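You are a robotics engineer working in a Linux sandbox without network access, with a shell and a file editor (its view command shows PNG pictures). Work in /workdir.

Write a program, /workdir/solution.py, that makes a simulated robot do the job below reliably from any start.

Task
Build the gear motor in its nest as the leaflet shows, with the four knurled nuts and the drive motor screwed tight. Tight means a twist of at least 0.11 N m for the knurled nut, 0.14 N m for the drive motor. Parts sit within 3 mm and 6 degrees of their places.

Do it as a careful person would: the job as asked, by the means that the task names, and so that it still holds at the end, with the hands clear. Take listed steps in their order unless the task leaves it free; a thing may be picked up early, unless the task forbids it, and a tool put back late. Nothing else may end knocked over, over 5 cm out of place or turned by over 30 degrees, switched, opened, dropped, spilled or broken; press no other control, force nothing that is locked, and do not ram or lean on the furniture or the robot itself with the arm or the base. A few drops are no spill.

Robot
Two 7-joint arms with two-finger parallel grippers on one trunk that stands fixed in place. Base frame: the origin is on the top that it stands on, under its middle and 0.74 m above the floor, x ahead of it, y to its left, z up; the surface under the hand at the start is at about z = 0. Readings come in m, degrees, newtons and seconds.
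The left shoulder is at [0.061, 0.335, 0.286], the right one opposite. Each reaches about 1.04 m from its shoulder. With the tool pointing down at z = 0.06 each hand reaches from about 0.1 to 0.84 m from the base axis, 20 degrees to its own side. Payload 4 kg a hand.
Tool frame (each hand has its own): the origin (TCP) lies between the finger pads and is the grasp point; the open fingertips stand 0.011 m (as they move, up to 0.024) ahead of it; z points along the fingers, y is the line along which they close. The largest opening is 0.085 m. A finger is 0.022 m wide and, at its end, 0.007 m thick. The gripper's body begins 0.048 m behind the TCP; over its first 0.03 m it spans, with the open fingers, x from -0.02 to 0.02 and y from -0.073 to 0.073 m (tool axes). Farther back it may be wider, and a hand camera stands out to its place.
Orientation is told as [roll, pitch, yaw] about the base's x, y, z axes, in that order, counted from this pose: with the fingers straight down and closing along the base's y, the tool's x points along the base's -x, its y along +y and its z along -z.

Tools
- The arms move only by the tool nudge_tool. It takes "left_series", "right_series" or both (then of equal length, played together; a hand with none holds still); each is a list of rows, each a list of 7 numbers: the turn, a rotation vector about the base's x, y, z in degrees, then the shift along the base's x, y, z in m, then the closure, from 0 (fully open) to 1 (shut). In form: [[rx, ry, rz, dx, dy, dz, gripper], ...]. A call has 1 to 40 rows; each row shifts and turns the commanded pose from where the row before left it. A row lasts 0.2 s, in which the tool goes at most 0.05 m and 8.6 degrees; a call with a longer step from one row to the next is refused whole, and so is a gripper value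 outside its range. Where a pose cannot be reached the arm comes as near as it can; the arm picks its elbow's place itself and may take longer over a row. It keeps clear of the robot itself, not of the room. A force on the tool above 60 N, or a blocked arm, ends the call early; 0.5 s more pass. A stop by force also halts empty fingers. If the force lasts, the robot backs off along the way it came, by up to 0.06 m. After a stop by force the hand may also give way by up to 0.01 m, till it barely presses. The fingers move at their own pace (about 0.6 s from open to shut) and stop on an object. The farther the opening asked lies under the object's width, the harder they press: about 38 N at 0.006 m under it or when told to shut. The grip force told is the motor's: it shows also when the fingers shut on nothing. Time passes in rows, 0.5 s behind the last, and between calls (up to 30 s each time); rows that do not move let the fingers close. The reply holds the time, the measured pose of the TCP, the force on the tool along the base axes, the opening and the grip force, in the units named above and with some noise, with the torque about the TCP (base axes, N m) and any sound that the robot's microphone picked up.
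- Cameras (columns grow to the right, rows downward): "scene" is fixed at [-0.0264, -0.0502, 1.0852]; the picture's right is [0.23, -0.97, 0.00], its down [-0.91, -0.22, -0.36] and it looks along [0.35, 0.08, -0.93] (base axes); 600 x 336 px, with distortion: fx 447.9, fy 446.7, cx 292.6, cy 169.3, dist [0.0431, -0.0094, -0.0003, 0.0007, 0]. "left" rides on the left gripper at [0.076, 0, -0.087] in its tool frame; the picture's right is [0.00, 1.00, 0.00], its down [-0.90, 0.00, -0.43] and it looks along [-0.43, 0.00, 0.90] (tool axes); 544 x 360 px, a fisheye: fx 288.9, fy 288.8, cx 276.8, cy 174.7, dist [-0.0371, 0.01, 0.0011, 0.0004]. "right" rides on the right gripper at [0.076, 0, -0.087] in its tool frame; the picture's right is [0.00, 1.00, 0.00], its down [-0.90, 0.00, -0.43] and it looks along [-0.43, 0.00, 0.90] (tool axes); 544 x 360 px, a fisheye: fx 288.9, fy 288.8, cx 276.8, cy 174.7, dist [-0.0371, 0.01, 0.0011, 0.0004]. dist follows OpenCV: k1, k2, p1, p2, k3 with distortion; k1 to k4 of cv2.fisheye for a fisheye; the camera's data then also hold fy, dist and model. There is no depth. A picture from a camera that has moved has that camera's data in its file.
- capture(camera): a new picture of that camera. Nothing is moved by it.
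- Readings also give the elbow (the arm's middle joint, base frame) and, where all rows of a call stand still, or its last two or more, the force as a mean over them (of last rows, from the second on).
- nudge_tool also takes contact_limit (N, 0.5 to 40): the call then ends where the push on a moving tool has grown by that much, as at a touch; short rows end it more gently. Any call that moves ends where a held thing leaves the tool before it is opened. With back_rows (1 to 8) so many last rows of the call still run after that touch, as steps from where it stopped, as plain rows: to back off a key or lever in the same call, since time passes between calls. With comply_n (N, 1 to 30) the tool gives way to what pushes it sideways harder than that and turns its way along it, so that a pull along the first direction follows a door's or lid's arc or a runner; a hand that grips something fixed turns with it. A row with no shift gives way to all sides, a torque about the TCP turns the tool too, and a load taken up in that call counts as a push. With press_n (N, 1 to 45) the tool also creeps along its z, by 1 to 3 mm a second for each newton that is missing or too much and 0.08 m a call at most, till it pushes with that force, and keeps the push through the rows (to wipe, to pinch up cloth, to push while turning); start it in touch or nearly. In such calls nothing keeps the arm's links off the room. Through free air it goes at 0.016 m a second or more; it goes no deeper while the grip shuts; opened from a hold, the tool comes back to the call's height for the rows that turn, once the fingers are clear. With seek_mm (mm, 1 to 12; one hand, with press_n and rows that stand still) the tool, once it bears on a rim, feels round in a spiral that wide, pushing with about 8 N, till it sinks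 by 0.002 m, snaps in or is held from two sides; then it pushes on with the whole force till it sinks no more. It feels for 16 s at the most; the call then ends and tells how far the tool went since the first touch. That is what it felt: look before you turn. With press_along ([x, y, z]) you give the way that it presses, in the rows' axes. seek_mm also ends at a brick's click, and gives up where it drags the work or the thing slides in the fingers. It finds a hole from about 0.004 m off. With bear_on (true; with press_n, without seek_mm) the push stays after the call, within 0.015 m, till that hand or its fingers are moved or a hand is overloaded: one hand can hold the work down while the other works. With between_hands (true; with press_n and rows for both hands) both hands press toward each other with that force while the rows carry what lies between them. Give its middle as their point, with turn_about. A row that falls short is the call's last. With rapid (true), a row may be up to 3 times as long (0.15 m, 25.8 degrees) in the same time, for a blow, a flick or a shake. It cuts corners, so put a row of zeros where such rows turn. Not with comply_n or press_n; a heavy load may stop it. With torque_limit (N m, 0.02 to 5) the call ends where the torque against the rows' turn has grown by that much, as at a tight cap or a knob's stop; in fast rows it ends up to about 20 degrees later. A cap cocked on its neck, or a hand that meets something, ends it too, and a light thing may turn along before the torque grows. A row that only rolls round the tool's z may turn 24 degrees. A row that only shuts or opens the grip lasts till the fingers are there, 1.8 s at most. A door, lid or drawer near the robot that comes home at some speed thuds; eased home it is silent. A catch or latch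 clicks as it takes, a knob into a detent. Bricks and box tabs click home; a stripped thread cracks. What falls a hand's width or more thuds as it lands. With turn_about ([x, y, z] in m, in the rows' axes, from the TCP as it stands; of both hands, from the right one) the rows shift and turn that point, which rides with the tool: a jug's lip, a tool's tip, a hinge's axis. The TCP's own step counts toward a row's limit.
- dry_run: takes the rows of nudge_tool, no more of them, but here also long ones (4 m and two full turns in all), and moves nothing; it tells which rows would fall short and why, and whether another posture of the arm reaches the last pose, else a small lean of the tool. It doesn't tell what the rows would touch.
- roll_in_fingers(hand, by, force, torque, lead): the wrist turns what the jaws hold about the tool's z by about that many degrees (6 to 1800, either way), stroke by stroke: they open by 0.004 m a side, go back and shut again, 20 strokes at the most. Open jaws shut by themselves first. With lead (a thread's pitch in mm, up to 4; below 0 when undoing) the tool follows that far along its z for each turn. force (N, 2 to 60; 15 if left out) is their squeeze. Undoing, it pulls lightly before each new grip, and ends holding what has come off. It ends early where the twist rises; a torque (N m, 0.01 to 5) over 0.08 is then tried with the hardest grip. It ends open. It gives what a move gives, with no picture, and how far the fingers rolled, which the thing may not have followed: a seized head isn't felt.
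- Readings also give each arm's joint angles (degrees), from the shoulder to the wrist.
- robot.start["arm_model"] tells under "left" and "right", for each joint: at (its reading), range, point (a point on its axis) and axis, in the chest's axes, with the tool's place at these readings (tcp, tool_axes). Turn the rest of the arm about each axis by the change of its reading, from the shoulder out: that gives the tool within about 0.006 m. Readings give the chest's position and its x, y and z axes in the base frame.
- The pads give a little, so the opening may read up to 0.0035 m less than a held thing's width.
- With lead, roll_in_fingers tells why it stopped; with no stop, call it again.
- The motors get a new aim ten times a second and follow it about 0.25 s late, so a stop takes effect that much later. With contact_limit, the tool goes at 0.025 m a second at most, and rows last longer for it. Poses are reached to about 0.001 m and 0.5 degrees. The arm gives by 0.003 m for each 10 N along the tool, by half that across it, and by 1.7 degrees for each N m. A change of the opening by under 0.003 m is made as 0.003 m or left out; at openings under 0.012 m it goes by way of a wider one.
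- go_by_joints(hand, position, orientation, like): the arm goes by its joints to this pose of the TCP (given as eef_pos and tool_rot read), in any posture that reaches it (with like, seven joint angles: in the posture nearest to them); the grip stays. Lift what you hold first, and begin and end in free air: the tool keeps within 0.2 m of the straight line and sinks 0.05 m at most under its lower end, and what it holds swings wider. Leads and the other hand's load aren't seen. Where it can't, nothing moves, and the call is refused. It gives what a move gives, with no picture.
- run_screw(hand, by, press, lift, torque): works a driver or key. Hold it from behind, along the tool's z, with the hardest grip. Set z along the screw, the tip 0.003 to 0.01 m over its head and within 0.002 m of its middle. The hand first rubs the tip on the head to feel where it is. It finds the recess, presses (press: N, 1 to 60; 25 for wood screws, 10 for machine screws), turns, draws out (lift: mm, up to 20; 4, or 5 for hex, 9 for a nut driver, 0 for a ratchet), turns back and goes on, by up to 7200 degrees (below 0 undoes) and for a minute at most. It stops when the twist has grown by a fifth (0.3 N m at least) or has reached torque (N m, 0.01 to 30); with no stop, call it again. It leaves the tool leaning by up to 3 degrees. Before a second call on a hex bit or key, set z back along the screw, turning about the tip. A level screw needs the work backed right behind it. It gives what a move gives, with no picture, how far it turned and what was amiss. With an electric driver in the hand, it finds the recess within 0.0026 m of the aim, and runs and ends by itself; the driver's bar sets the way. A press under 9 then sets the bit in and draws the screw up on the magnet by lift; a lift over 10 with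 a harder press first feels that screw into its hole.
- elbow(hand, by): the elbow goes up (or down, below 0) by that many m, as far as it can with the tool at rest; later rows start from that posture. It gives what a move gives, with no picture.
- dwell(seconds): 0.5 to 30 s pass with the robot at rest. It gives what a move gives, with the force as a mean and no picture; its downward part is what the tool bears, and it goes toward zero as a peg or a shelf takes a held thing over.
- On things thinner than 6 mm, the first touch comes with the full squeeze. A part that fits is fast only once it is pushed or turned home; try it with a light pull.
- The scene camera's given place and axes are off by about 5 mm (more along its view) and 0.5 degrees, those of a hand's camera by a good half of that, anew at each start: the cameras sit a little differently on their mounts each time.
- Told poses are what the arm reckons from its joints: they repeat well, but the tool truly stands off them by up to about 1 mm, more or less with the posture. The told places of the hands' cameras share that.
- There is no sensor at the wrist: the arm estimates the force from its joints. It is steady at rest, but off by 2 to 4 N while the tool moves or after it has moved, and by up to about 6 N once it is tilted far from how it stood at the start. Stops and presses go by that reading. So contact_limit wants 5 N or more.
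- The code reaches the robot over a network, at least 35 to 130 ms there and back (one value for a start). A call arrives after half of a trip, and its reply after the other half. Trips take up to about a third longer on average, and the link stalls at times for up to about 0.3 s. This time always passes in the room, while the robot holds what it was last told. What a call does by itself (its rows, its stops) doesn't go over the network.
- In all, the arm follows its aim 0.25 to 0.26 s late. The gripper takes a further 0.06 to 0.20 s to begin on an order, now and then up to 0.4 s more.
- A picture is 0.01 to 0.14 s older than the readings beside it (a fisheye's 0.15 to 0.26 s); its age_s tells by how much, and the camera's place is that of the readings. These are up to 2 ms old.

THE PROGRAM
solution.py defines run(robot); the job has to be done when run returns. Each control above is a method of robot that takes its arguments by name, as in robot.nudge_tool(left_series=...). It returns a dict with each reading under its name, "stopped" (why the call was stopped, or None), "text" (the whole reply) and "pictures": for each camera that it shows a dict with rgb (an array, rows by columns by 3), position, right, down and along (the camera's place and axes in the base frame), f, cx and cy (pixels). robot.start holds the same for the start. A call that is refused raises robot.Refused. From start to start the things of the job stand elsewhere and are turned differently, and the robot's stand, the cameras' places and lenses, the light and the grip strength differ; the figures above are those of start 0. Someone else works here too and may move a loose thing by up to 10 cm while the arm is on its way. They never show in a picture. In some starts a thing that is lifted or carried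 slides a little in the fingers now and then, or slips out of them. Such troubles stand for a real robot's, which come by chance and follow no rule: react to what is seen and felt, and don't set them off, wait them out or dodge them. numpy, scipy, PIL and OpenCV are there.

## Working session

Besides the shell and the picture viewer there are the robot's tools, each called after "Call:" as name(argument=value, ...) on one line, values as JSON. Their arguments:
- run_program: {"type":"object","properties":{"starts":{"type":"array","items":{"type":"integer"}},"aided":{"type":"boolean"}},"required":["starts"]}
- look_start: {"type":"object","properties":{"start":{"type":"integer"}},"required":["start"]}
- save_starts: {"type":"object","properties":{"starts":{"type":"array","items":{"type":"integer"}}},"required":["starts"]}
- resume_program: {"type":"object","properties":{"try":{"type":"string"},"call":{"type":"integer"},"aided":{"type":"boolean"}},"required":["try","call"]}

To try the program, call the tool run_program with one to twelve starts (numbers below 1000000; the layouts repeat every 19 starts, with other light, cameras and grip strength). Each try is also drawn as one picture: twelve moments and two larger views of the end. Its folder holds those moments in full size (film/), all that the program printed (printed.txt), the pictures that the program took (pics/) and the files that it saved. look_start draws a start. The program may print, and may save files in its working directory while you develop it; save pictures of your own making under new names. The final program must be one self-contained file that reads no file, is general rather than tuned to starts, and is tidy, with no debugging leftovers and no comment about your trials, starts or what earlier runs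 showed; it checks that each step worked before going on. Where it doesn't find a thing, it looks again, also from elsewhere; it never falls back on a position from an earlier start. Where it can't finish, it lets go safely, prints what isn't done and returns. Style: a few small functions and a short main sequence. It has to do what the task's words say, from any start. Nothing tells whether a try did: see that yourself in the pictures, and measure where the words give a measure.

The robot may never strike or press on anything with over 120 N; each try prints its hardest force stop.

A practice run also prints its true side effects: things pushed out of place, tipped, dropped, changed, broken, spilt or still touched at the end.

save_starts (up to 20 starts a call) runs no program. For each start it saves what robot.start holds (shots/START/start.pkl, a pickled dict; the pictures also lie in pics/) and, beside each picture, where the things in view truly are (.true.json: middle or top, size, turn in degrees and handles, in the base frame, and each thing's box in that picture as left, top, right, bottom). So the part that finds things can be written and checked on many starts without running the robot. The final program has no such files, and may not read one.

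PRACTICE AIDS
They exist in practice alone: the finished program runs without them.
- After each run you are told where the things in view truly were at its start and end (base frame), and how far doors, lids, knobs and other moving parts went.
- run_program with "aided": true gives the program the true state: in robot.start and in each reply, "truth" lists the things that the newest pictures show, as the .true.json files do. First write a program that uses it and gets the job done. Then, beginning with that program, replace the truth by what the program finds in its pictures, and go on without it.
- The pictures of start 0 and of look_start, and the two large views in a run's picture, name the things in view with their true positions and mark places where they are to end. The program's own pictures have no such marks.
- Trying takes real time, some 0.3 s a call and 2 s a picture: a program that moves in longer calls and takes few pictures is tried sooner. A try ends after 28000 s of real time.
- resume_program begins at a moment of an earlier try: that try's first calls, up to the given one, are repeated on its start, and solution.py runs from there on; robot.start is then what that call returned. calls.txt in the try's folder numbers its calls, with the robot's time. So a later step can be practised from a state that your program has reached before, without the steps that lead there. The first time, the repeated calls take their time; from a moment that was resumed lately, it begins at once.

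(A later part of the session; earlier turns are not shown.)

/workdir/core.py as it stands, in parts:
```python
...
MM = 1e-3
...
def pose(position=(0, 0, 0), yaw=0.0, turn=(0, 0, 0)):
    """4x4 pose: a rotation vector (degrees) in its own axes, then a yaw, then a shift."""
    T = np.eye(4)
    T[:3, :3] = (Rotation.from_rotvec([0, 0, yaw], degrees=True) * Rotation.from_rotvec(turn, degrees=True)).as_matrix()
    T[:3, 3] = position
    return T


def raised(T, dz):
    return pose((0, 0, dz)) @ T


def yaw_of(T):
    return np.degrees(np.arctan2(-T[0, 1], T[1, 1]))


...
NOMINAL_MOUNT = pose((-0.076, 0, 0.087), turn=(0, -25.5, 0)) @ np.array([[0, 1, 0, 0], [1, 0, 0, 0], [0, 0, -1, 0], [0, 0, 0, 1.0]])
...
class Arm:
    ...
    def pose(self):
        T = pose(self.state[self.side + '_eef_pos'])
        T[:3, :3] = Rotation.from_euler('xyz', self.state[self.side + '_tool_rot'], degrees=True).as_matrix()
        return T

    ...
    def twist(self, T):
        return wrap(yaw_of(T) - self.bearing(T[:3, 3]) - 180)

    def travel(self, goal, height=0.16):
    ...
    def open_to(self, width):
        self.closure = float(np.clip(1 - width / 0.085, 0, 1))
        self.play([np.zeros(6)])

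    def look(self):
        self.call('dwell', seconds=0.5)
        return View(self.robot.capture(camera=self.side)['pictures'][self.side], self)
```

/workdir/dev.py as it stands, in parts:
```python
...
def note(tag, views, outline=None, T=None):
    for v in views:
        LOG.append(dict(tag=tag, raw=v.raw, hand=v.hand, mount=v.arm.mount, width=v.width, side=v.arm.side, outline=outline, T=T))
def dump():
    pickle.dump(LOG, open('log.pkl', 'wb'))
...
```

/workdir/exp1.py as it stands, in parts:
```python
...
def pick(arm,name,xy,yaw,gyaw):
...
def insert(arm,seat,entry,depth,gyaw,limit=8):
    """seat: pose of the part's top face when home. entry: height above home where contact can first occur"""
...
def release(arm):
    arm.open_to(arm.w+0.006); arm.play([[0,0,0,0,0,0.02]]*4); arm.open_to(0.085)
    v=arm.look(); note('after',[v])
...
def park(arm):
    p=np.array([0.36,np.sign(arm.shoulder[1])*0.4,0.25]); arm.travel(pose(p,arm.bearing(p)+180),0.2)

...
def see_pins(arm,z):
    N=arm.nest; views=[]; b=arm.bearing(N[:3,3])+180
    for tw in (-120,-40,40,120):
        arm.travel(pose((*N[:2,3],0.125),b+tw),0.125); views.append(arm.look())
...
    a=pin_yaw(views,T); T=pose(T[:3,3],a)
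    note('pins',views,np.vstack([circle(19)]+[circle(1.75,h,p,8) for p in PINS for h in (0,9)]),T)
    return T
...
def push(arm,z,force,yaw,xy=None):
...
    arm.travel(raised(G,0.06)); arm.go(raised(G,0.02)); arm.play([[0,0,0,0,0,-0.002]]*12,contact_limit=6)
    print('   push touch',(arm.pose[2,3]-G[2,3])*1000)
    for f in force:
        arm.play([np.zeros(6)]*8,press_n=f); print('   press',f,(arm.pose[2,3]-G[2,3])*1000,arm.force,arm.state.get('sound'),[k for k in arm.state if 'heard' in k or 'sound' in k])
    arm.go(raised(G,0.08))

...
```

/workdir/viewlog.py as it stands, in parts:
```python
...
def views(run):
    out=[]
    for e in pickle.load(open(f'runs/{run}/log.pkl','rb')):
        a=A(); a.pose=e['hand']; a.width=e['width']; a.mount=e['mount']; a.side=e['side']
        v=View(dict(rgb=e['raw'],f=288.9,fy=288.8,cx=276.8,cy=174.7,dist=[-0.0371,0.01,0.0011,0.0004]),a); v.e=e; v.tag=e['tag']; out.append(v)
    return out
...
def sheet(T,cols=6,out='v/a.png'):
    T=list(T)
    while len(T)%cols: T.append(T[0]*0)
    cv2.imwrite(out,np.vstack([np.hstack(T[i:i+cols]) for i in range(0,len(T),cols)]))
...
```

```bash
cd /workdir; ls; wc -l *.py; cat core.py
```

```text
core.py
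dev.py
exp1.py
fit1.py
fit2.py
lib0.py
mon.py
montage.py
pics
runs
sh.py
shots
solution.py
start0
t1.py
t2.py
truth.py
v
viewlog.py
vis0.py
  211 core.py
   12 dev.py
  130 exp1.py
   32 fit1.py
   38 fit2.py
   41 lib0.py
   14 mon.py
   15 montage.py
    9 sh.py
  372 solution.py
   23 t1.py
   21 t2.py
   17 truth.py
   30 viewlog.py
   52 vis0.py
 1017 total
import numpy as np
import cv2
from scipy.spatial.transform import Rotation

MM = 1e-3


def wrap(angle, period=360.0):
    return (angle + period / 2) % period - period / 2


def pose(position=(0, 0, 0), yaw=0.0, turn=(0, 0, 0)):
    """4x4 pose: a rotation vector (degrees) in its own axes, then a yaw, then a shift."""
    T = np.eye(4)
    T[:3, :3] = (Rotation.from_rotvec([0, 0, yaw], degrees=True) * Rotation.from_rotvec(turn, degrees=True)).as_matrix()
    T[:3, 3] = position
    return T


def raised(T, dz):
    return pose((0, 0, dz)) @ T


def yaw_of(T):
    return np.degrees(np.arctan2(-T[0, 1], T[1, 1]))


def apply(T, points):
    return np.asarray(points) @ T[:3, :3].T + T[:3, 3]


def difference(goal, now):
    """Turn (degrees) and shift that lead from one pose to another, as in a row."""
    turn = Rotation.from_matrix(goal[:3, :3] @ now[:3, :3].T).as_rotvec(degrees=True)
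    return np.r_[turn, goal[:3, 3] - now[:3, 3]]


inv = np.linalg.inv


# outlines: rows of (x, y, z, nx, ny, nz, polarity)
def circle(r, z=0.0, at=(0, 0), n=32, sign=0):
    t = np.arange(n) * 2 * np.pi / n
    c, s, o = np.cos(t), np.sin(t), np.ones(n)
    return np.c_[(at[0] + r * c) * MM, (at[1] + r * s) * MM, z * o * MM, c, s, 0 * o, sign * o]


def square(half, z=0.0, n=10, sign=0, span=0.8):
    side = np.array([[half * MM, u * half * MM, z * MM, 1, 0, 0, sign] for u in np.linspace(-span, span, n)])
    return np.vstack([moved(side, pose(yaw=a)) for a in (0, 90, 180, 270)])


def moved(outline, T):
    return np.c_[apply(T, outline[:, :3]), outline[:, 3:6] @ T[:3, :3].T, outline[:, 6]]


NOMINAL_MOUNT = pose((-0.076, 0, 0.087), turn=(0, -25.5, 0)) @ np.array([[0, 1, 0, 0], [1, 0, 0, 0], [0, 0, -1, 0], [0, 0, 0, 1.0]])


class View:
    def __init__(self, picture, arm):
        self.arm, self.hand, self.width = arm, arm.pose, arm.width
        self.focal = np.array([picture['f'], picture['fy']])
        self.centre = np.array([picture['cx'], picture['cy']])
        self.dist = np.array(picture['dist'])
        self.raw = picture['rgb']
        self.rgb = cv2.GaussianBlur(self.raw.astype(np.float32), (0, 0), 0.8)

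    @property
    def camera(self):
        return self.hand @ self.arm.mount

    def project(self, points):
        q = apply(inv(self.camera), points)
        r = np.maximum(np.hypot(q[..., 0], q[..., 1]), 1e-9)
        angle = np.arctan2(r, q[..., 2])
        bent = angle * np.polyval([*self.dist[::-1], 1], np.minimum(angle, 1.3) ** 2)
        return q[..., :2] * (bent / r)[..., None] * self.focal + self.centre

    def sample(self, uv, image=None):
        uv = uv.astype(np.float32)
        return cv2.remap(self.rgb if image is None else image, uv[..., 0], uv[..., 1], cv2.INTER_CUBIC)

    def edges(self, outline, reach):
        uv = self.project(outline[:, :3])
        along = self.project(outline[:, :3] + 1e-4 * np.cross(outline[:, 3:6], [0, 0, 1])) - uv
        along /= np.linalg.norm(along, axis=1, keepdims=True) + 1e-12
        across = along[:, ::-1] * [1, -1]
        across *= np.sign(((self.project(outline[:, :3] + 1e-4 * outline[:, 3:6]) - uv) * across).sum(1))[:, None]
        steps = np.arange(-reach - 1, reach + 1.01, 0.25)
        line = uv[:, None] + steps[:, None] * across[:, None]
        profile = sum(self.sample(line + k * along[:, None]) for k in (-0.7, 0, 0.7)) / 3
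        change = profile[:, 4:] - profile[:, :-4]
        slope = np.linalg.norm(change, axis=2) * (change.sum(2) * outline[:, 6:7] >= 0)
        i, k = slope[:, 2:-2].argmax(1) + 2, np.arange(len(uv))
        before, peak, after = slope[k, i - 2], slope[k, i], slope[k, i + 2]
        offset = steps[i + 2] + np.clip(0.25 * (before - after) / np.minimum(before - 2 * peak + after, -1e-6), -0.5, 0.5)
        weight = (peak >= np.maximum(before, after)) * np.clip((peak - 3) / 10, 0, 1)
        return uv + offset[:, None] * across, across, weight


def solve(views, place, sigma, reaches):
    """Robust edge fit. place(x) gives the outline for the unknowns x, whose prior spread is sigma."""
    sigma = np.array(sigma, float)
    x = np.zeros(len(sigma))
    for reach in reaches:
        found = [v.edges(place(x * sigma), reach) for v in views]

        def misfit(x):
            points = place(x * sigma)[:, :3]
            return np.concatenate([((v.project(points) - q) * n).sum(1) for v, (q, n, _) in zip(views, found)])
        strength = np.concatenate([f[2] for f in found])
        for _ in range(4):
            r = misfit(x)
            J = np.stack([(misfit(x + d) - r) / 1e-3 for d in 1e-3 * np.eye(len(x))], 1)
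            w = strength / (1 + (r / (0.3 * reach)) ** 2)
            x -= np.linalg.solve(J.T @ (w[:, None] * J) + np.eye(len(x)), J.T @ (w * r) + x)
    r = misfit(x)
    place(x * sigma)
    return x * sigma, float(np.mean((strength > 0.1) & (abs(r) < 0.8)))


def fit(views, outline, guess, sigma=(3, 3, 1, 0, 0, 3), reaches=(4, 2.5, 1.5, 1.5)):
    def shifted(x):
        return guess @ pose(x[:3] * MM, x[5], (x[3], x[4], 0))
    x, quality = solve(views, lambda x: moved(outline, shifted(x)), sigma, reaches)
    return shifted(x), quality


def tip_length(width):
    return np.sqrt(0.0575 ** 2 - (width / 2 - 0.0057) ** 2) - 0.0335


class Arm:
    def __init__(self, robot, side, state):
        self.robot, self.side, self.state = robot, side, state
        self.shoulder = np.array([0.06, 0.33 if side == 'left' else -0.33])
        self.mount = NOMINAL_MOUNT
        self.closure = 0.0

    @property
    def pose(self):
        T = pose(self.state[self.side + '_eef_pos'])
        T[:3, :3] = Rotation.from_euler('xyz', self.state[self.side + '_tool_rot'], degrees=True).as_matrix()
        return T

    @property
    def width(self):
        return self.state[self.side + '_width']

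    @property
    def force(self):
        return np.array(self.state[self.side + '_ft_force'])

    def call(self, tool, **arguments):
        reply = getattr(self.robot, tool)(**arguments)
        self.state.update(reply)
        return reply

    def play(self, steps, **options):
        rows = [[*map(float, step), self.closure] for step in steps]
        for i in range(0, len(rows), 40):
            stopped = self.call('nudge_tool', **{self.side + '_series': rows[i:i + 40]}, **options)['stopped']
            if stopped:
                return stopped

    def go(self, *goals, step=0.03, **options):
        steps, now = [], self.pose
        for goal in goals:
            d = difference(goal, now)
            n = int(max(np.linalg.norm(d[:3]) / 8, np.linalg.norm(d[3:]) / step)) + 1
            steps, now = steps + [d / n] * n, goal
        return self.play(steps, **options)

    def settle(self, goal, within=0.25, tries=10):
        for i in range(tries):
            d = difference(goal, self.pose)
            turned = abs(d[:3]).max() > 0.32
            if np.linalg.norm(d[3:5]) < within * MM and abs(d[5]) < 0.6 * MM and not turned:
                break
            hop = np.array([0, 0, 1.2 * turned, 0, 0, 2.5 * MM])
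            d[:3] *= turned
            self.play([d * (0.9 if np.linalg.norm(d[3:]) > 1.2 * MM else 0.5) + hop, -hop])
        return i

    def bearing(self, point):
        return np.degrees(np.arctan2(*(point[:2] - self.shoulder)[::-1]))

    def twist(self, T):
        return wrap(yaw_of(T) - self.bearing(T[:3, 3]) - 180)

    def travel(self, goal, height=0.16):
        now = self.pose
        ends = []
        for T in (now, goal):
            lean = Rotation.from_matrix((pose(yaw=-yaw_of(T)) @ T)[:3, :3]).as_rotvec(degrees=True)
            ends.append(np.r_[np.linalg.norm(T[:2, 3] - self.shoulder), self.bearing(T[:3, 3]), max(T[2, 3], height), self.twist(T), lean])
        change = ends[1] - ends[0]
        n = int(max(abs(change[0]) / 0.03, abs(change[1]) / 3.5, abs(change[2]) / 0.03, abs(change[1] + change[3]) / 7.5)) + 1
        way = []
        for r, a, z, twist, *lean in np.linspace(*ends, n + 1):
            way.append(pose((*(self.shoulder + r * np.array([np.cos(np.radians(a)), np.sin(np.radians(a))])), z), a + twist + 180, lean))
        return self.go(*way, goal, step=0.048)

    def open_to(self, width):
        self.closure = float(np.clip(1 - width / 0.085, 0, 1))
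        self.play([np.zeros(6)])

    def look(self):
        self.call('dwell', seconds=0.5)
        return View(self.robot.capture(camera=self.side)['pictures'][self.side], self)
```

```bash
cd /workdir; cat dev.py exp1.py; tail -60 solution.py; cat viewlog.py; cat truth.py
```

```text
# ---- development helpers
import pickle
np.set_printoptions(suppress=True, precision=2, linewidth=200)
LOG = []
def note(tag, views, outline=None, T=None):
    for v in views:
        LOG.append(dict(tag=tag, raw=v.raw, hand=v.hand, mount=v.arm.mount, width=v.width, side=v.arm.side, outline=outline, T=T))
def dump():
    pickle.dump(LOG, open('log.pkl', 'wb'))
def show(T):
    return f'{T[:3,3]*1000} yaw {yaw_of(T):.2f} tilt {np.degrees(T[:2,2])}'
CORNERS=[(a*22,b*22) for a in (1,-1) for b in (1,-1)]
HOLES=np.vstack([circle(2.3,0,c,12,1) for c in CORNERS])
NEST=np.vstack([square(39.1,3.6,n=6,sign=-1),square(28.5,3.6,n=6),circle(7.8,0,n=64,sign=1)])
PINS=[(13*np.cos(a),13*np.sin(a)) for a in np.radians([0,120,240])]
# outline (origin at top face), top height, width, tips below top, symmetry
K={'output flange':(np.vstack([square(28),circle(8,sign=1)]),16,56,9,90),
'bronze bush':(np.vstack([circle(11),circle(4.2,sign=1,n=20)]),18,22,3.5,0),
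'output carrier':(circle(19,n=48),43.5,38,6,0),
'brass planet gear':(np.vstack([circle(8),circle(2,sign=1,n=16)]),10,16,4,0),
'white planet gear':(np.vstack([circle(8),circle(2,sign=1,n=16)]),10,16,4,0),
'grey ring gear':(np.vstack([square(28),circle(21.7),HOLES]),23,56,16,90),
'black ring gear':(np.vstack([square(28),circle(21.7),HOLES]),16,56,12,90),
'motor plate':(np.vstack([square(28),circle(8.4,1.7,sign=1),HOLES]),9,56,7,90),
'knurled nut':(np.vstack([circle(7.3),circle(2,sign=1,n=16)]),14,15,10,0),
'motor':(circle(14.5,n=48),100,29,22,0),
'black carrier':(circle(19,n=48),51,38,3.5,0),
}
def calibrate(arm,nest):
    views=[]
    base=arm.bearing(nest[:3,3])+180
    for tw,z,dx in ((-135,0.07,0),(-90,0.18,0.07),(-45,0.07,0),(0,0.18,0),(45,0.07,0),(90,0.18,0.07),(135,0.07,0),(135,0.18,0)):
        arm.travel(pose((nest[0,3],nest[1,3],z),base+tw)@pose((dx,0,0)),0.12); views.append(arm.look())
    arm.open_to(0.02)
    T=pose(nest[:3,3]+[0,0,0.03],180); arm.travel(T,0.12)
    arm.play([[0,0,0,0,0,-0.002]]*8,contact_limit=5)
    z=arm.pose[2,3]-tip_length(arm.width)
    arm.go(raised(T,0.08)); arm.open_to(0.085)
    guess=nest.copy(); guess[2,3]=z
    def place(x):
        arm.mount=pose(x[:3]*MM)@NOMINAL_MOUNT@pose(turn=x[3:6])
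        return moved(NEST,guess@pose((x[6]*MM,x[7]*MM,0),x[8]))
    x,q=solve(views,place,[3,3,3,.4,.4,.4,5,5,3],(9,6,4,2,1.5,1.5))
    arm.nest=guess@pose((x[6]*MM,x[7]*MM,0),x[8])
    print('calib',arm.side,np.round(x,3).tolist(),z,q); note('calib',views,NEST,arm.nest)
def pick(arm,name,xy,yaw,gyaw):
    outline,top,w,below,sym=K[name]
    T=pose((*xy,top*MM),yaw)
    G=pose((*xy,0.15),gyaw)
    arm.open_to(0.085)
    arm.travel(G@pose((0.076,0,0)),0.15); v1=arm.look()
    T,q1=fit([v1],outline,T,(3,3,0,0,0,3 if sym else 0))
    if sym: gyaw+=wrap(yaw_of(T)-gyaw,sym)
    hov=max(top*MM+0.045,0.095 if 'flange' in name else 0)
    arm.travel(pose((*T[:2,3],hov),gyaw),0.15); v2=arm.look()
    T,q=fit([v1,v2],outline,T,(3,3,2,0,0,3 if sym else 0)); note('pre '+name,[v1,v2],outline,T)
    if sym: gyaw+=wrap(yaw_of(T)-gyaw,sym)
    G=pose(T[:3,3]+[0,0,tip_length(w*MM)-below*MM],gyaw)
    arm.open_to(w*MM+0.010)
    if top<30:
        arm.go(pose((*G[:2,3],tip_length(arm.width)+0.004),gyaw),step=0.015)
        arm.play([[0,0,0,0,0,-0.002]]*5,contact_limit=5)
        zt=arm.pose[2,3]-tip_length(arm.width); print('   table',zt*1000,'vision',T[2,3]*1000-top)
        G[2,3]+=zt+top*MM-T[2,3]; T[2,3]=zt+top*MM
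    else: arm.go(raised(G,0.003),step=0.015)
    n=arm.settle(G,0.4)
    arm.open_to(w*MM-0.007)
    held=inv(arm.pose)@T
    print('pick',name,show(T),q1,q,'n',n,'w',arm.width,arm.state[arm.side+'_finger_force'],arm.force)
    held=pose((held[0,3],0,held[2,3]),np.round(yaw_of(held)/90)*90 if sym else yaw_of(held),Rotation.from_matrix(arm.pose[:3,:3].T).as_rotvec(degrees=True)*0)
    arm.go(raised(G,0.04),step=0.01); v=arm.look()
    vis=outline[(abs(moved(outline,held)[:,1])<w*MM/2*0.8)|(abs(moved(outline,held)[:,0])>0.016)]
    M,q=fit([v],vis,v.hand@held,(2,2,0,0,0,2 if sym else 0)); note('held '+name,[v],vis,M)
    print('   held',show(held),'| seen',show(inv(v.hand)@M),q)
    arm.held=inv(v.hand)@M if top<30 and not sym else held; arm.vis=vis; arm.w=w*MM
    return held
def insert(arm,seat,entry,depth,gyaw,limit=8):
    """seat: pose of the part's top face when home. entry: height above home where contact can first occur"""
    seat=pose(seat[:3,3],gyaw+yaw_of(arm.held))
    G=seat@inv(arm.held)
    arm.travel(raised(G,entry+0.006),max(0.16,G[2,3]+entry+0.02))
    v=arm.look(); note('over',[v],arm.vis,v.hand@arm.held)
    rep=lambda t,s=None: print('   ',t,difference(arm.pose,G)*[1,1,1,1e3,1e3,1e3],arm.force,s and s[:30])
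    for attempt in range(3):
        n=arm.settle(raised(G,entry+0.002)); rep(f'entry {n}')
        k=int((entry+0.002-depth)/0.0025)+1
        s=arm.play([[0,0,0,0,0,-(arm.pose[2,3]-G[2,3]-depth)/k]]*k,contact_limit=limit); rep('end',s)
        if arm.pose[2,3]-G[2,3]<max(entry-0.003,depth+0.0015) and (s or arm.force[2]<2 or depth<0): break
    else:
        r=arm.call('nudge_tool',**{arm.side+'_series':[[0]*6+[arm.closure]]*3},press_n=limit,seek_mm=3); rep('seek'); print(extra(r))
    return G
def release(arm):
    arm.open_to(arm.w+0.006); arm.play([[0,0,0,0,0,0.02]]*4); arm.open_to(0.085)
    v=arm.look(); note('after',[v])
def truth(robot,name,i=0):
    t=[t for t in robot.start['truth'] if t['name']==name][i]
    return t['centre'][:2],t['yaw']
def ready(arm,p):
    sg=1 if arm.side=='right' else -1
    b=arm.bearing(np.array(p))
    arm.call('go_by_joints',hand=arm.side,position=list(p),orientation=[0,0,float(wrap(b+180))],like=[float(sg*b),20,0,100,0,60,0])
def park(arm):
    p=np.array([0.36,np.sign(arm.shoulder[1])*0.4,0.25]); arm.travel(pose(p,arm.bearing(p)+180),0.2)

from scipy.ndimage import gaussian_filter1d
def pin_yaw(views,T):
    ang=np.radians(np.arange(0,360,0.25)); z=np.arange(1.5,9.1,0.75)
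    P=np.stack(np.broadcast_arrays(13*np.cos(ang)[:,None],13*np.sin(ang)[:,None],z[None]),-1)*MM+T[:3,3]
    tot=0;each=[]
    for v in views:
        side=np.cross(P-v.camera[:3,3],[0,0,1]); side/=np.linalg.norm(side,axis=-1,keepdims=True)
        at=lambda s: v.sample(v.project(P+s*MM*side))
        edge=lambda s: np.linalg.norm(at(s+0.4)-at(s-0.4),axis=-1)
        e=gaussian_filter1d(np.sqrt(edge(1.75)*edge(-1.75)).mean(1).reshape(3,-1).sum(0),6,mode='wrap'); tot=tot+e; each.append(e.argmax()/4)
    print('   pins',each,tot.argmax()/4)
    return tot.argmax()/4
def see_pins(arm,z):
    N=arm.nest; views=[]; b=arm.bearing(N[:3,3])+180
    for tw in (-120,-40,40,120):
        arm.travel(pose((*N[:2,3],0.125),b+tw),0.125); views.append(arm.look())
    T,q=fit(views,circle(19,n=48),raised(N,z*MM),(0.3,0.3,2,0,0,0)); print('   disc',show(T),q)
    a=pin_yaw(views,T); T=pose(T[:3,3],a)
    note('pins',views,np.vstack([circle(19)]+[circle(1.75,h,p,8) for p in PINS for h in (0,9)]),T)
    return T
def planet_yaw(arm,p):
    best=[]
    for y in range(0,360,5):
        G=pose(p,y)
        if abs(arm.twist(G))>100: continue
        S=abs(apply(inv(G)@arm.nest,[[a*MM,b*MM,0] for a,b in CORNERS])[:,:2])*1000
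        best.append((min(np.linalg.norm(np.maximum(S-e,0),axis=1).min() for e in ([11,19],[8,24]))-2,y))
    print('   clearance',max(best)); return max(best)[1]
def push(arm,z,force,yaw,xy=None):
    arm.open_to(0.0); G=pose((*(arm.nest[:2,3] if xy is None else xy),arm.nest[2,3]+z*MM+tip_length(0)),yaw)
    arm.travel(raised(G,0.06)); arm.go(raised(G,0.02)); arm.play([[0,0,0,0,0,-0.002]]*12,contact_limit=6)
    print('   push touch',(arm.pose[2,3]-G[2,3])*1000)
    for f in force:
        arm.play([np.zeros(6)]*8,press_n=f); print('   press',f,(arm.pose[2,3]-G[2,3])*1000,arm.force,arm.state.get('sound'),[k for k in arm.state if 'heard' in k or 'sound' in k])
    arm.go(raised(G,0.08))

def extra(r): return [l for l in r['text'].split('\n') if not l.startswith(('left_','right_','chest','t:')) and 'joints allow' not in l]
    arm.call('go_by_joints',hand=arm.side,position=list(p),orientation=[0,0,float(wrap(b+180))],like=[float(sg*b),20,0,100,0,60,0])
def park(arm):
    p=np.array([0.36,np.sign(arm.shoulder[1])*0.4,0.25]); arm.travel(pose(p,arm.bearing(p)+180),0.2)

from scipy.ndimage import gaussian_filter1d
def pin_yaw(views,T):
    ang=np.radians(np.arange(0,360,0.25)); z=np.arange(1.5,9.1,0.75)
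    P=np.stack(np.broadcast_arrays(13*np.cos(ang)[:,None],13*np.sin(ang)[:,None],z[None]),-1)*MM+T[:3,3]
    tot=0;each=[]
    for v in views:
        side=np.cross(P-v.camera[:3,3],[0,0,1]); side/=np.linalg.norm(side,axis=-1,keepdims=True)
        at=lambda s: v.sample(v.project(P+s*MM*side))
        edge=lambda s: np.linalg.norm(at(s+0.4)-at(s-0.4),axis=-1)
        e=gaussian_filter1d(np.sqrt(edge(1.75)*edge(-1.75)).mean(1).reshape(3,-1).sum(0),6,mode='wrap'); tot=tot+e; each.append(e.argmax()/4)
    print('   pins',each,tot.argmax()/4)
    return tot.argmax()/4
def see_pins(arm,z):
    N=arm.nest; views=[]; b=arm.bearing(N[:3,3])+180
    for tw in (-120,-40,40,120):
        arm.travel(pose((*N[:2,3],0.125),b+tw),0.125); views.append(arm.look())
    T,q=fit(views,circle(19,n=48),raised(N,z*MM),(0.3,0.3,2,0,0,0)); print('   disc',show(T),q)
    a=pin_yaw(views,T); T=pose(T[:3,3],a)
    note('pins',views,np.vstack([circle(19)]+[circle(1.75,h,p,8) for p in PINS for h in (0,9)]),T)
    return T
def planet_yaw(arm,p):
    best=[]
    for y in range(0,360,5):
        G=pose(p,y)
        if abs(arm.twist(G))>100: continue
        S=abs(apply(inv(G)@arm.nest,[[a*MM,b*MM,0] for a,b in CORNERS])[:,:2])*1000
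        best.append((min(np.linalg.norm(np.maximum(S-e,0),axis=1).min() for e in ([11,19],[8,24]))-2,y))
    print('   clearance',max(best)); return max(best)[1]
def push(arm,z,force,yaw,xy=None):
    arm.open_to(0.0); G=pose((*(arm.nest[:2,3] if xy is None else xy),arm.nest[2,3]+z*MM+tip_length(0)),yaw)
    arm.travel(raised(G,0.06)); arm.go(raised(G,0.02)); arm.play([[0,0,0,0,0,-0.002]]*12,contact_limit=6)
    print('   push touch',(arm.pose[2,3]-G[2,3])*1000)
    for f in force:
        arm.play([np.zeros(6)]*8,press_n=f); print('   press',f,(arm.pose[2,3]-G[2,3])*1000,arm.force,arm.state.get('sound'),[k for k in arm.state if 'heard' in k or 'sound' in k])
    arm.go(raised(G,0.08))

def extra(r): return [l for l in r['text'].split('\n') if not l.startswith(('left_','right_','chest','t:')) and 'joints allow' not in l]
def run(robot):
  try:
    state=dict(robot.start); L=Arm(robot,'left',state); R=Arm(robot,'right',state)
    ready(R,(0.36,-0.4,0.3)); ready(L,(0.36,0.4,0.3))
    nest=pose((0.34,0,0.033))
    calibrate(L,nest); park(L); calibrate(R,nest)
    up=lambda a,z: raised(a.nest,z*MM)
    pick(R,'output flange',(0.24,0.224),7,277)
    insert(R,up(R,16),0.005,-0.002,270); release(R)
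    vs=[]
    for y in (180,270):
        R.travel(pose((0.34,0,0.125),y),0.125); vs.append(R.look())
    T,q=fit(vs,K['output flange'][0],up(R,16),(1,1,1,0,0,1)); F=inv(R.nest)@T; print('flange',show(F),q); F[2,3]=0
    R.nest=R.nest@F; L.nest=L.nest@F
    park(R)
    pick(L,'bronze bush',(0.384,0.192),0,90)
    insert(L,up(L,20),0.014,-0.001,90,12); release(L)
    push(L,20,(10,20,30,45),90)
  finally: dump()
import sys,pickle
from core import *
class A: pass
def views(run):
    out=[]
    for e in pickle.load(open(f'runs/{run}/log.pkl','rb')):
        a=A(); a.pose=e['hand']; a.width=e['width']; a.mount=e['mount']; a.side=e['side']
        v=View(dict(rgb=e['raw'],f=288.9,fy=288.8,cx=276.8,cy=174.7,dist=[-0.0371,0.01,0.0011,0.0004]),a); v.e=e; v.tag=e['tag']; out.append(v)
    return out
def tile(v,outline=None,T=None,S=300,centre=None,half=None,label=''):
    if outline is not None:
        uv=v.project(moved(outline,T)[:,:3]); m=uv.mean(0); s=max(np.ptp(uv,axis=0))*0.5+14
    else: uv=[]; m=np.array([274,185]); s=100
    if centre is not None: m=v.project(np.array(centre))
    if half: s=half
    k=S/2/s; A=np.array([[k,0,S/2-k*m[0]],[0,k,S/2-k*m[1]]])
    im=cv2.warpAffine(v.raw[:,:,::-1],A,(S,S),flags=cv2.INTER_CUBIC); im=(255*(im/255.)**0.75).astype(np.uint8)
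    for u in uv: cv2.circle(im,tuple(int(round(c*8)) for c in A@[*u,1]),6,(255,0,255),-1,cv2.LINE_AA,3)
    cv2.putText(im,label or v.tag,(2,12),0,0.42,(0,255,255),1)
    return im
def sheet(T,cols=6,out='v/a.png'):
    T=list(T)
    while len(T)%cols: T.append(T[0]*0)
    cv2.imwrite(out,np.vstack([np.hstack(T[i:i+cols]) for i in range(0,len(T),cols)]))
if __name__=='__main__':
    V=views(sys.argv[1]); idx=list(range(len(V)))
    print(len(V))
    if len(sys.argv)>2: idx=eval(sys.argv[2],dict(V=V,idx=idx))
    S=int(sys.argv[3]) if len(sys.argv)>3 else 260
    sheet([tile(V[i],V[i].e['outline'],V[i].e['T'],S,label=f'{i} {V[i].tag}') for i in idx],1600//S)
import json,glob
def things(i):
    T={}
    for c in ['scene','left','right']:
        for t in json.load(open(f'shots/{i}/pics/000_{c}.true.json'))['things']:
            T[(t['name'],tuple(t['centre']))]=t
    return list(T.values())
if __name__=='__main__':
    import collections
    D=collections.defaultdict(list)
    for i in range(19):
        for t in things(i): D[t['name']].append((i,t))
    import numpy as np
    for n,L in D.items():
        C=np.array([t['centre'] for i,t in L])
        print(n,len(L),C.min(0),C.max(0),set(tuple(t['size']) for i,t in L),set(t['tilt'] for i,t in L),set(tuple(t['foot_top_z']) for i,t in L), set(k for i,t in L for k in t))
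    import matplotlib
```

```bash
cd /workdir; ls runs runs/011* ; cat runs/011*/calls.txt | tail -20; cat runs/011*/printed.txt
```

```text
runs:
002_start1
003_start0
004_start0
005_start0
006_start0
007_start0
008_start0
009_start0
010_start0
011_start0

runs/011_start0:
calls.txt
film
film.png
log.pkl
pics
printed.txt
solution.py
118 176.5 s capture
119 179.6 s nudge_tool
120 180.7 s dwell
121 180.8 s capture
122 181.7 s nudge_tool
123 183.7 s nudge_tool
124 185.1 s nudge_tool
125 186.5 s nudge_tool
126 187.7 s nudge_tool
127 188.8 s dwell
128 188.8 s capture
129 190.2 s nudge_tool
130 191.4 s nudge_tool
131 192.3 s nudge_tool
132 194.6 s nudge_tool
133 196.7 s nudge_tool
134 198.9 s nudge_tool
135 201.1 s nudge_tool
136 203.2 s nudge_tool
137 204.6 s nudge_tool
calib left [0.998, 1.474, -3.183, 0.222, 0.183, -0.187, 0.349, 0.442, 0.261] 0.03244636018525067 0.890625
calib right [-0.118, 1.191, -1.756, 0.292, 0.195, -0.083, -0.21, -0.201, 0.097] 0.032176357408133946 0.9441964285714286
   table 0.19407149354929917 vision -0.427698947898957
pick output flange [240.04 223.27  16.19] yaw 6.91 tilt [0. 0.] 1.0 0.9444444444444444 n 6 w 0.056 37.6 [-0.4  1.1  1.9]
   held [ -0.19   0.   -10.31] yaw 90.00 tilt [0. 0.] | seen [ -0.85   0.06 -10.31] yaw 90.15 tilt [0. 0.] 0.75
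    entry 4 [ 0.1   0.1  -0.2  -0.09 -0.01  7.02] [-0.9 -0.2 -0.4] None
    end [ 0.    0.   -0.2  -0.29 -0.41  0.12] [ 0.3 -0.2  5.9] None
flange [-0.48  0.28 16.06] yaw -0.08 tilt [0. 0.] 0.8263888888888888
   table 0.4300433091910527 vision -0.6685352490026979
pick bronze bush [384.07 192.3   18.43] yaw -0.00 tilt [0. 0.] 0.8461538461538461 0.9230769230769231 n 3 w 0.022 37.2 [-0.1 -0.6  0.1]
   held [  0.03   0.   -20.57] yaw -90.10 tilt [ 0. -0.] | seen [  0.14   0.1  -20.57] yaw -90.10 tilt [0. 0.] 0.8421052631578947
    entry 1 [-0.1  -0.1  -0.2  -0.07  0.02 16.19] [-1.4 -0.3 -1.3] None
    end [-0.1  -0.1  -0.2   0.43 -0.78  8.59] [-1.3 -0.3 -0.4] stopped in row 7 (left hand): 
   push touch 8.536859059449926
   press 10 8.536859059449926 [-4.5  2.8 10.9] None []
   press 20 1.9368590594499302 [-3.2  4.1 19.6] None []
   press 30 1.9368590594499302 [-5.1  6.6 30.3] None []
   press 45 1.9368590594499302 [-7.8 10.  45.3] None []
```

View /workdir/start0/pics/000_scene.png

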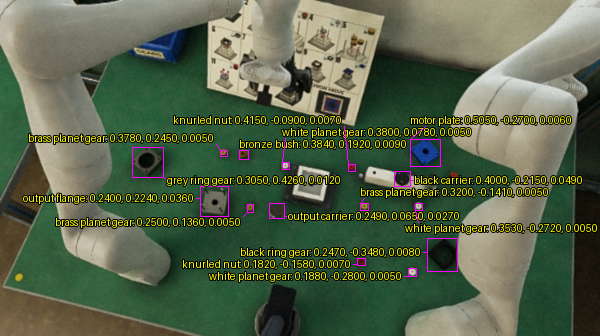

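```bash
cd /workdir; ls v; ls runs/002_start1/pics runs/003_start0/pics | head -80; cat runs/011_start0/calls.txt | head -5; wc -l runs/011_start0/calls.txt
```

```text
a.png
b.png
c.png
lay.png
left.png
left_a.png
left_b.png
right.png
right_a.png
right_b.png
scene_a.png
scene_b.png
runs/002_start1/pics:
000_left.json
000_left.png
000_right.json
000_right.png
000_scene.json
000_scene.png

runs/003_start0/pics:
000_left.json
000_left.png
000_right.json
000_right.png
000_scene.json
000_scene.png
002_left.json
002_left.png
1 8.3 s go_by_joints
2 16.0 s go_by_joints
3 22.7 s nudge_tool
4 23.7 s dwell
5 23.8 s capture
137 runs/011_start0/calls.txt
```

```bash
cd /workdir; cat > restore.py <<'EOF'
def restore(robot):
    state=dict(robot.start); L=Arm(robot,'left',state); R=Arm(robot,'right',state)
    for arm,x,z in ((L,[0.998, 1.474, -3.183, 0.222, 0.183, -0.187, 0.349, 0.442, 0.261],0.032446),(R,[-0.118, 1.191, -1.756, 0.292, 0.195, -0.083, -0.21, -0.201, 0.097],0.032176)):
        x=np.array(x); arm.mount=pose(x[:3]*MM)@NOMINAL_MOUNT@pose(turn=x[3:6])
        arm.nest=pose((0.34,0,z))@pose((x[6]*MM,x[7]*MM,0),x[8])@pose((-0.48*MM,0.28*MM,0),-0.08)
    return L,R
up=lambda a,z: raised(a.nest,z*MM)
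EOF
cat > r.py <<'EOF'
def run(robot):
  try:
    L,R=restore(robot)
    L.open_to(0.085)
    for y in (0.22,0.1,0.0):
      for z in (0.2,0.12):
        L.travel(pose((0.47,y,z),0,(0,0,0))@pose(yaw=180,turn=(0,35,0)) if 0 else pose((0.47,y,z),0,(0,-40,0)),0.2); note('leaf',[L.look()])
    L.travel(pose((0.35,0.2,0.2),180),0.2)
    pick(L,'output carrier',(0.249,0.065),0,90)
    insert(L,up(L,26),0.022,-0.001,90,10); release(L)
    T=see_pins(L,26)
    push(L,26,(10,20),yaw_of(T)+60) if 0 else None
    park(L)
    for yaw in (0,90,180,270):
        G=pose((0.4,-0.282,0.17),yaw+45)
        if abs(R.twist(G))<150:
            R.travel(G,0.2); note('motor',[R.look()])
    park(R)
  finally: dump()
EOF
cat core.py dev.py exp1.py restore.py r.py > solution.py
```

```text
(no output)
```

Call:
resume_program(try="011_start0", call=137)

```text
start 0: the program ran to its end; ended at 312 s after 74 calls; force stops 0; side effects: none; picture: runs/012_start0/film.png
truly, at the start (base frame, m): output flange middle [0.24, 0.224, 0.036], turned -173.0 degrees; bronze bush middle [0.384, 0.192, 0.009], turned 31.0 degrees; output carrier middle [0.249, 0.065, 0.027], turned -43.0 degrees; black carrier middle [0.4, -0.215, 0.049], turned -92.0 degrees; brass planet gear middle [0.378, 0.245, 0.005], turned 144.0 degrees; brass planet gear middle [0.32, -0.141, 0.005], turned 169.0 degrees; brass planet gear middle [0.25, 0.136, 0.005], turned -12.0 degrees; white planet gear middle [0.38, 0.078, 0.005], turned -46.0 degrees; white planet gear middle [0.353, -0.272, 0.005], turned 84.0 degrees; white planet gear middle [0.188, -0.28, 0.005], turned -100.0 degrees; grey ring gear middle [0.305, 0.426, 0.012], turned -25.0 degrees; black ring gear middle [0.247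, -0.348, 0.008], turned -36.0 degrees; motor plate middle [0.505, -0.27, 0.006], turned -43.0 degrees; knurled nut middle [0.36, -0.456, 0.007], turned -91.0 degrees; knurled nut middle [0.415, -0.09, 0.007], turned -4.0 degrees; knurled nut middle [0.182, -0.158, 0.007], turned -150.0 degrees
truly, at the end (base frame, m): output flange middle [0.339, 0.001, 0.068], turned 180.0 degrees; output carrier middle [0.34, 0.0, 0.043], turned -43.0 degrees; black carrier middle [0.4, -0.215, 0.049], turned -92.0 degrees; brass planet gear middle [0.378, 0.245, 0.005], turned 144.0 degrees; brass planet gear middle [0.32, -0.141, 0.005], turned 169.0 degrees; brass planet gear middle [0.25, 0.136, 0.005], turned -12.0 degrees; white planet gear middle [0.38, 0.078, 0.005], turned -46.0 degrees; white planet gear middle [0.353, -0.272, 0.005], turned 84.0 degrees; white planet gear middle [0.188, -0.28, 0.005], turned -100.0 degrees; grey ring gear middle [0.305, 0.426, 0.012], turned -25.0 degrees; black ring gear middle [0.247, -0.348, 0.008], turned -36.0 degrees; motor plate middle [0.505, -0.27, 0.006], turned -43.0 degrees; knurled nut middle [0.36, -0.456, 0.007], turned -91.0 degrees; knurled nut middle [0.415, -0.09, 0.007], turned -4.0 degrees; knurled nut middle [0.182, -0.158, 0.007], turned -150.0 degrees; knurled nut middle [0.453, -0.347, 0.007], turned -93.0 degrees
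pick output carrier [249.09  65.2   42.98] yaw -0.00 tilt [0. 0.] 0.4375 0.5520833333333334 n 2 w 0.0369 28.9 [-0.7  0.2 -0.4]
   held [  0.13   0.   -16.82] yaw -90.00 tilt [ 0. -0.] | seen [  0.27  -0.1  -16.82] yaw -90.00 tilt [0. 0.] 0.8666666666666667
    entry 4 [ 0.    0.1  -0.    0.13  0.21 24.13] [-0.5  0.6 -1.2] None
    end [ 0.    0.2  -0.    0.33 -0.59  0.73] [-2.3  1.   3.9] None
   disc [339.85   0.39  59.  ] yaw 0.18 tilt [0. 0.] 0.5833333333333334
   pins [np.float64(106.5), np.float64(108.25), np.float64(109.0), np.float64(107.25)] 107.0
```

```bash
cd /workdir; cat > s.py <<'EOF'
from viewlog import *
V=views('012_start0')
print([(i,v.tag) for i,v in enumerate(V)])
ims=[cv2.resize(v.raw[:,:,::-1],None,fx=1.45,fy=1.45,interpolation=cv2.INTER_CUBIC) for v in V if v.tag=='leaf']
sheet(ims,2,'v/a.png')
ims=[cv2.resize(v.raw[:,:,::-1],None,fx=1.45,fy=1.45,interpolation=cv2.INTER_CUBIC) for v in V if v.tag=='motor']
sheet(ims,2,'v/b.png')
EOF
python s.py
```

```text
[(0, 'leaf'), (1, 'leaf'), (2, 'leaf'), (3, 'leaf'), (4, 'leaf'), (5, 'leaf'), (6, 'pre output carrier'), (7, 'pre output carrier'), (8, 'held output carrier'), (9, 'over'), (10, 'after'), (11, 'pins'), (12, 'pins'), (13, 'pins'), (14, 'pins'), (15, 'motor'), (16, 'motor'), (17, 'motor'), (18, 'motor')]
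```

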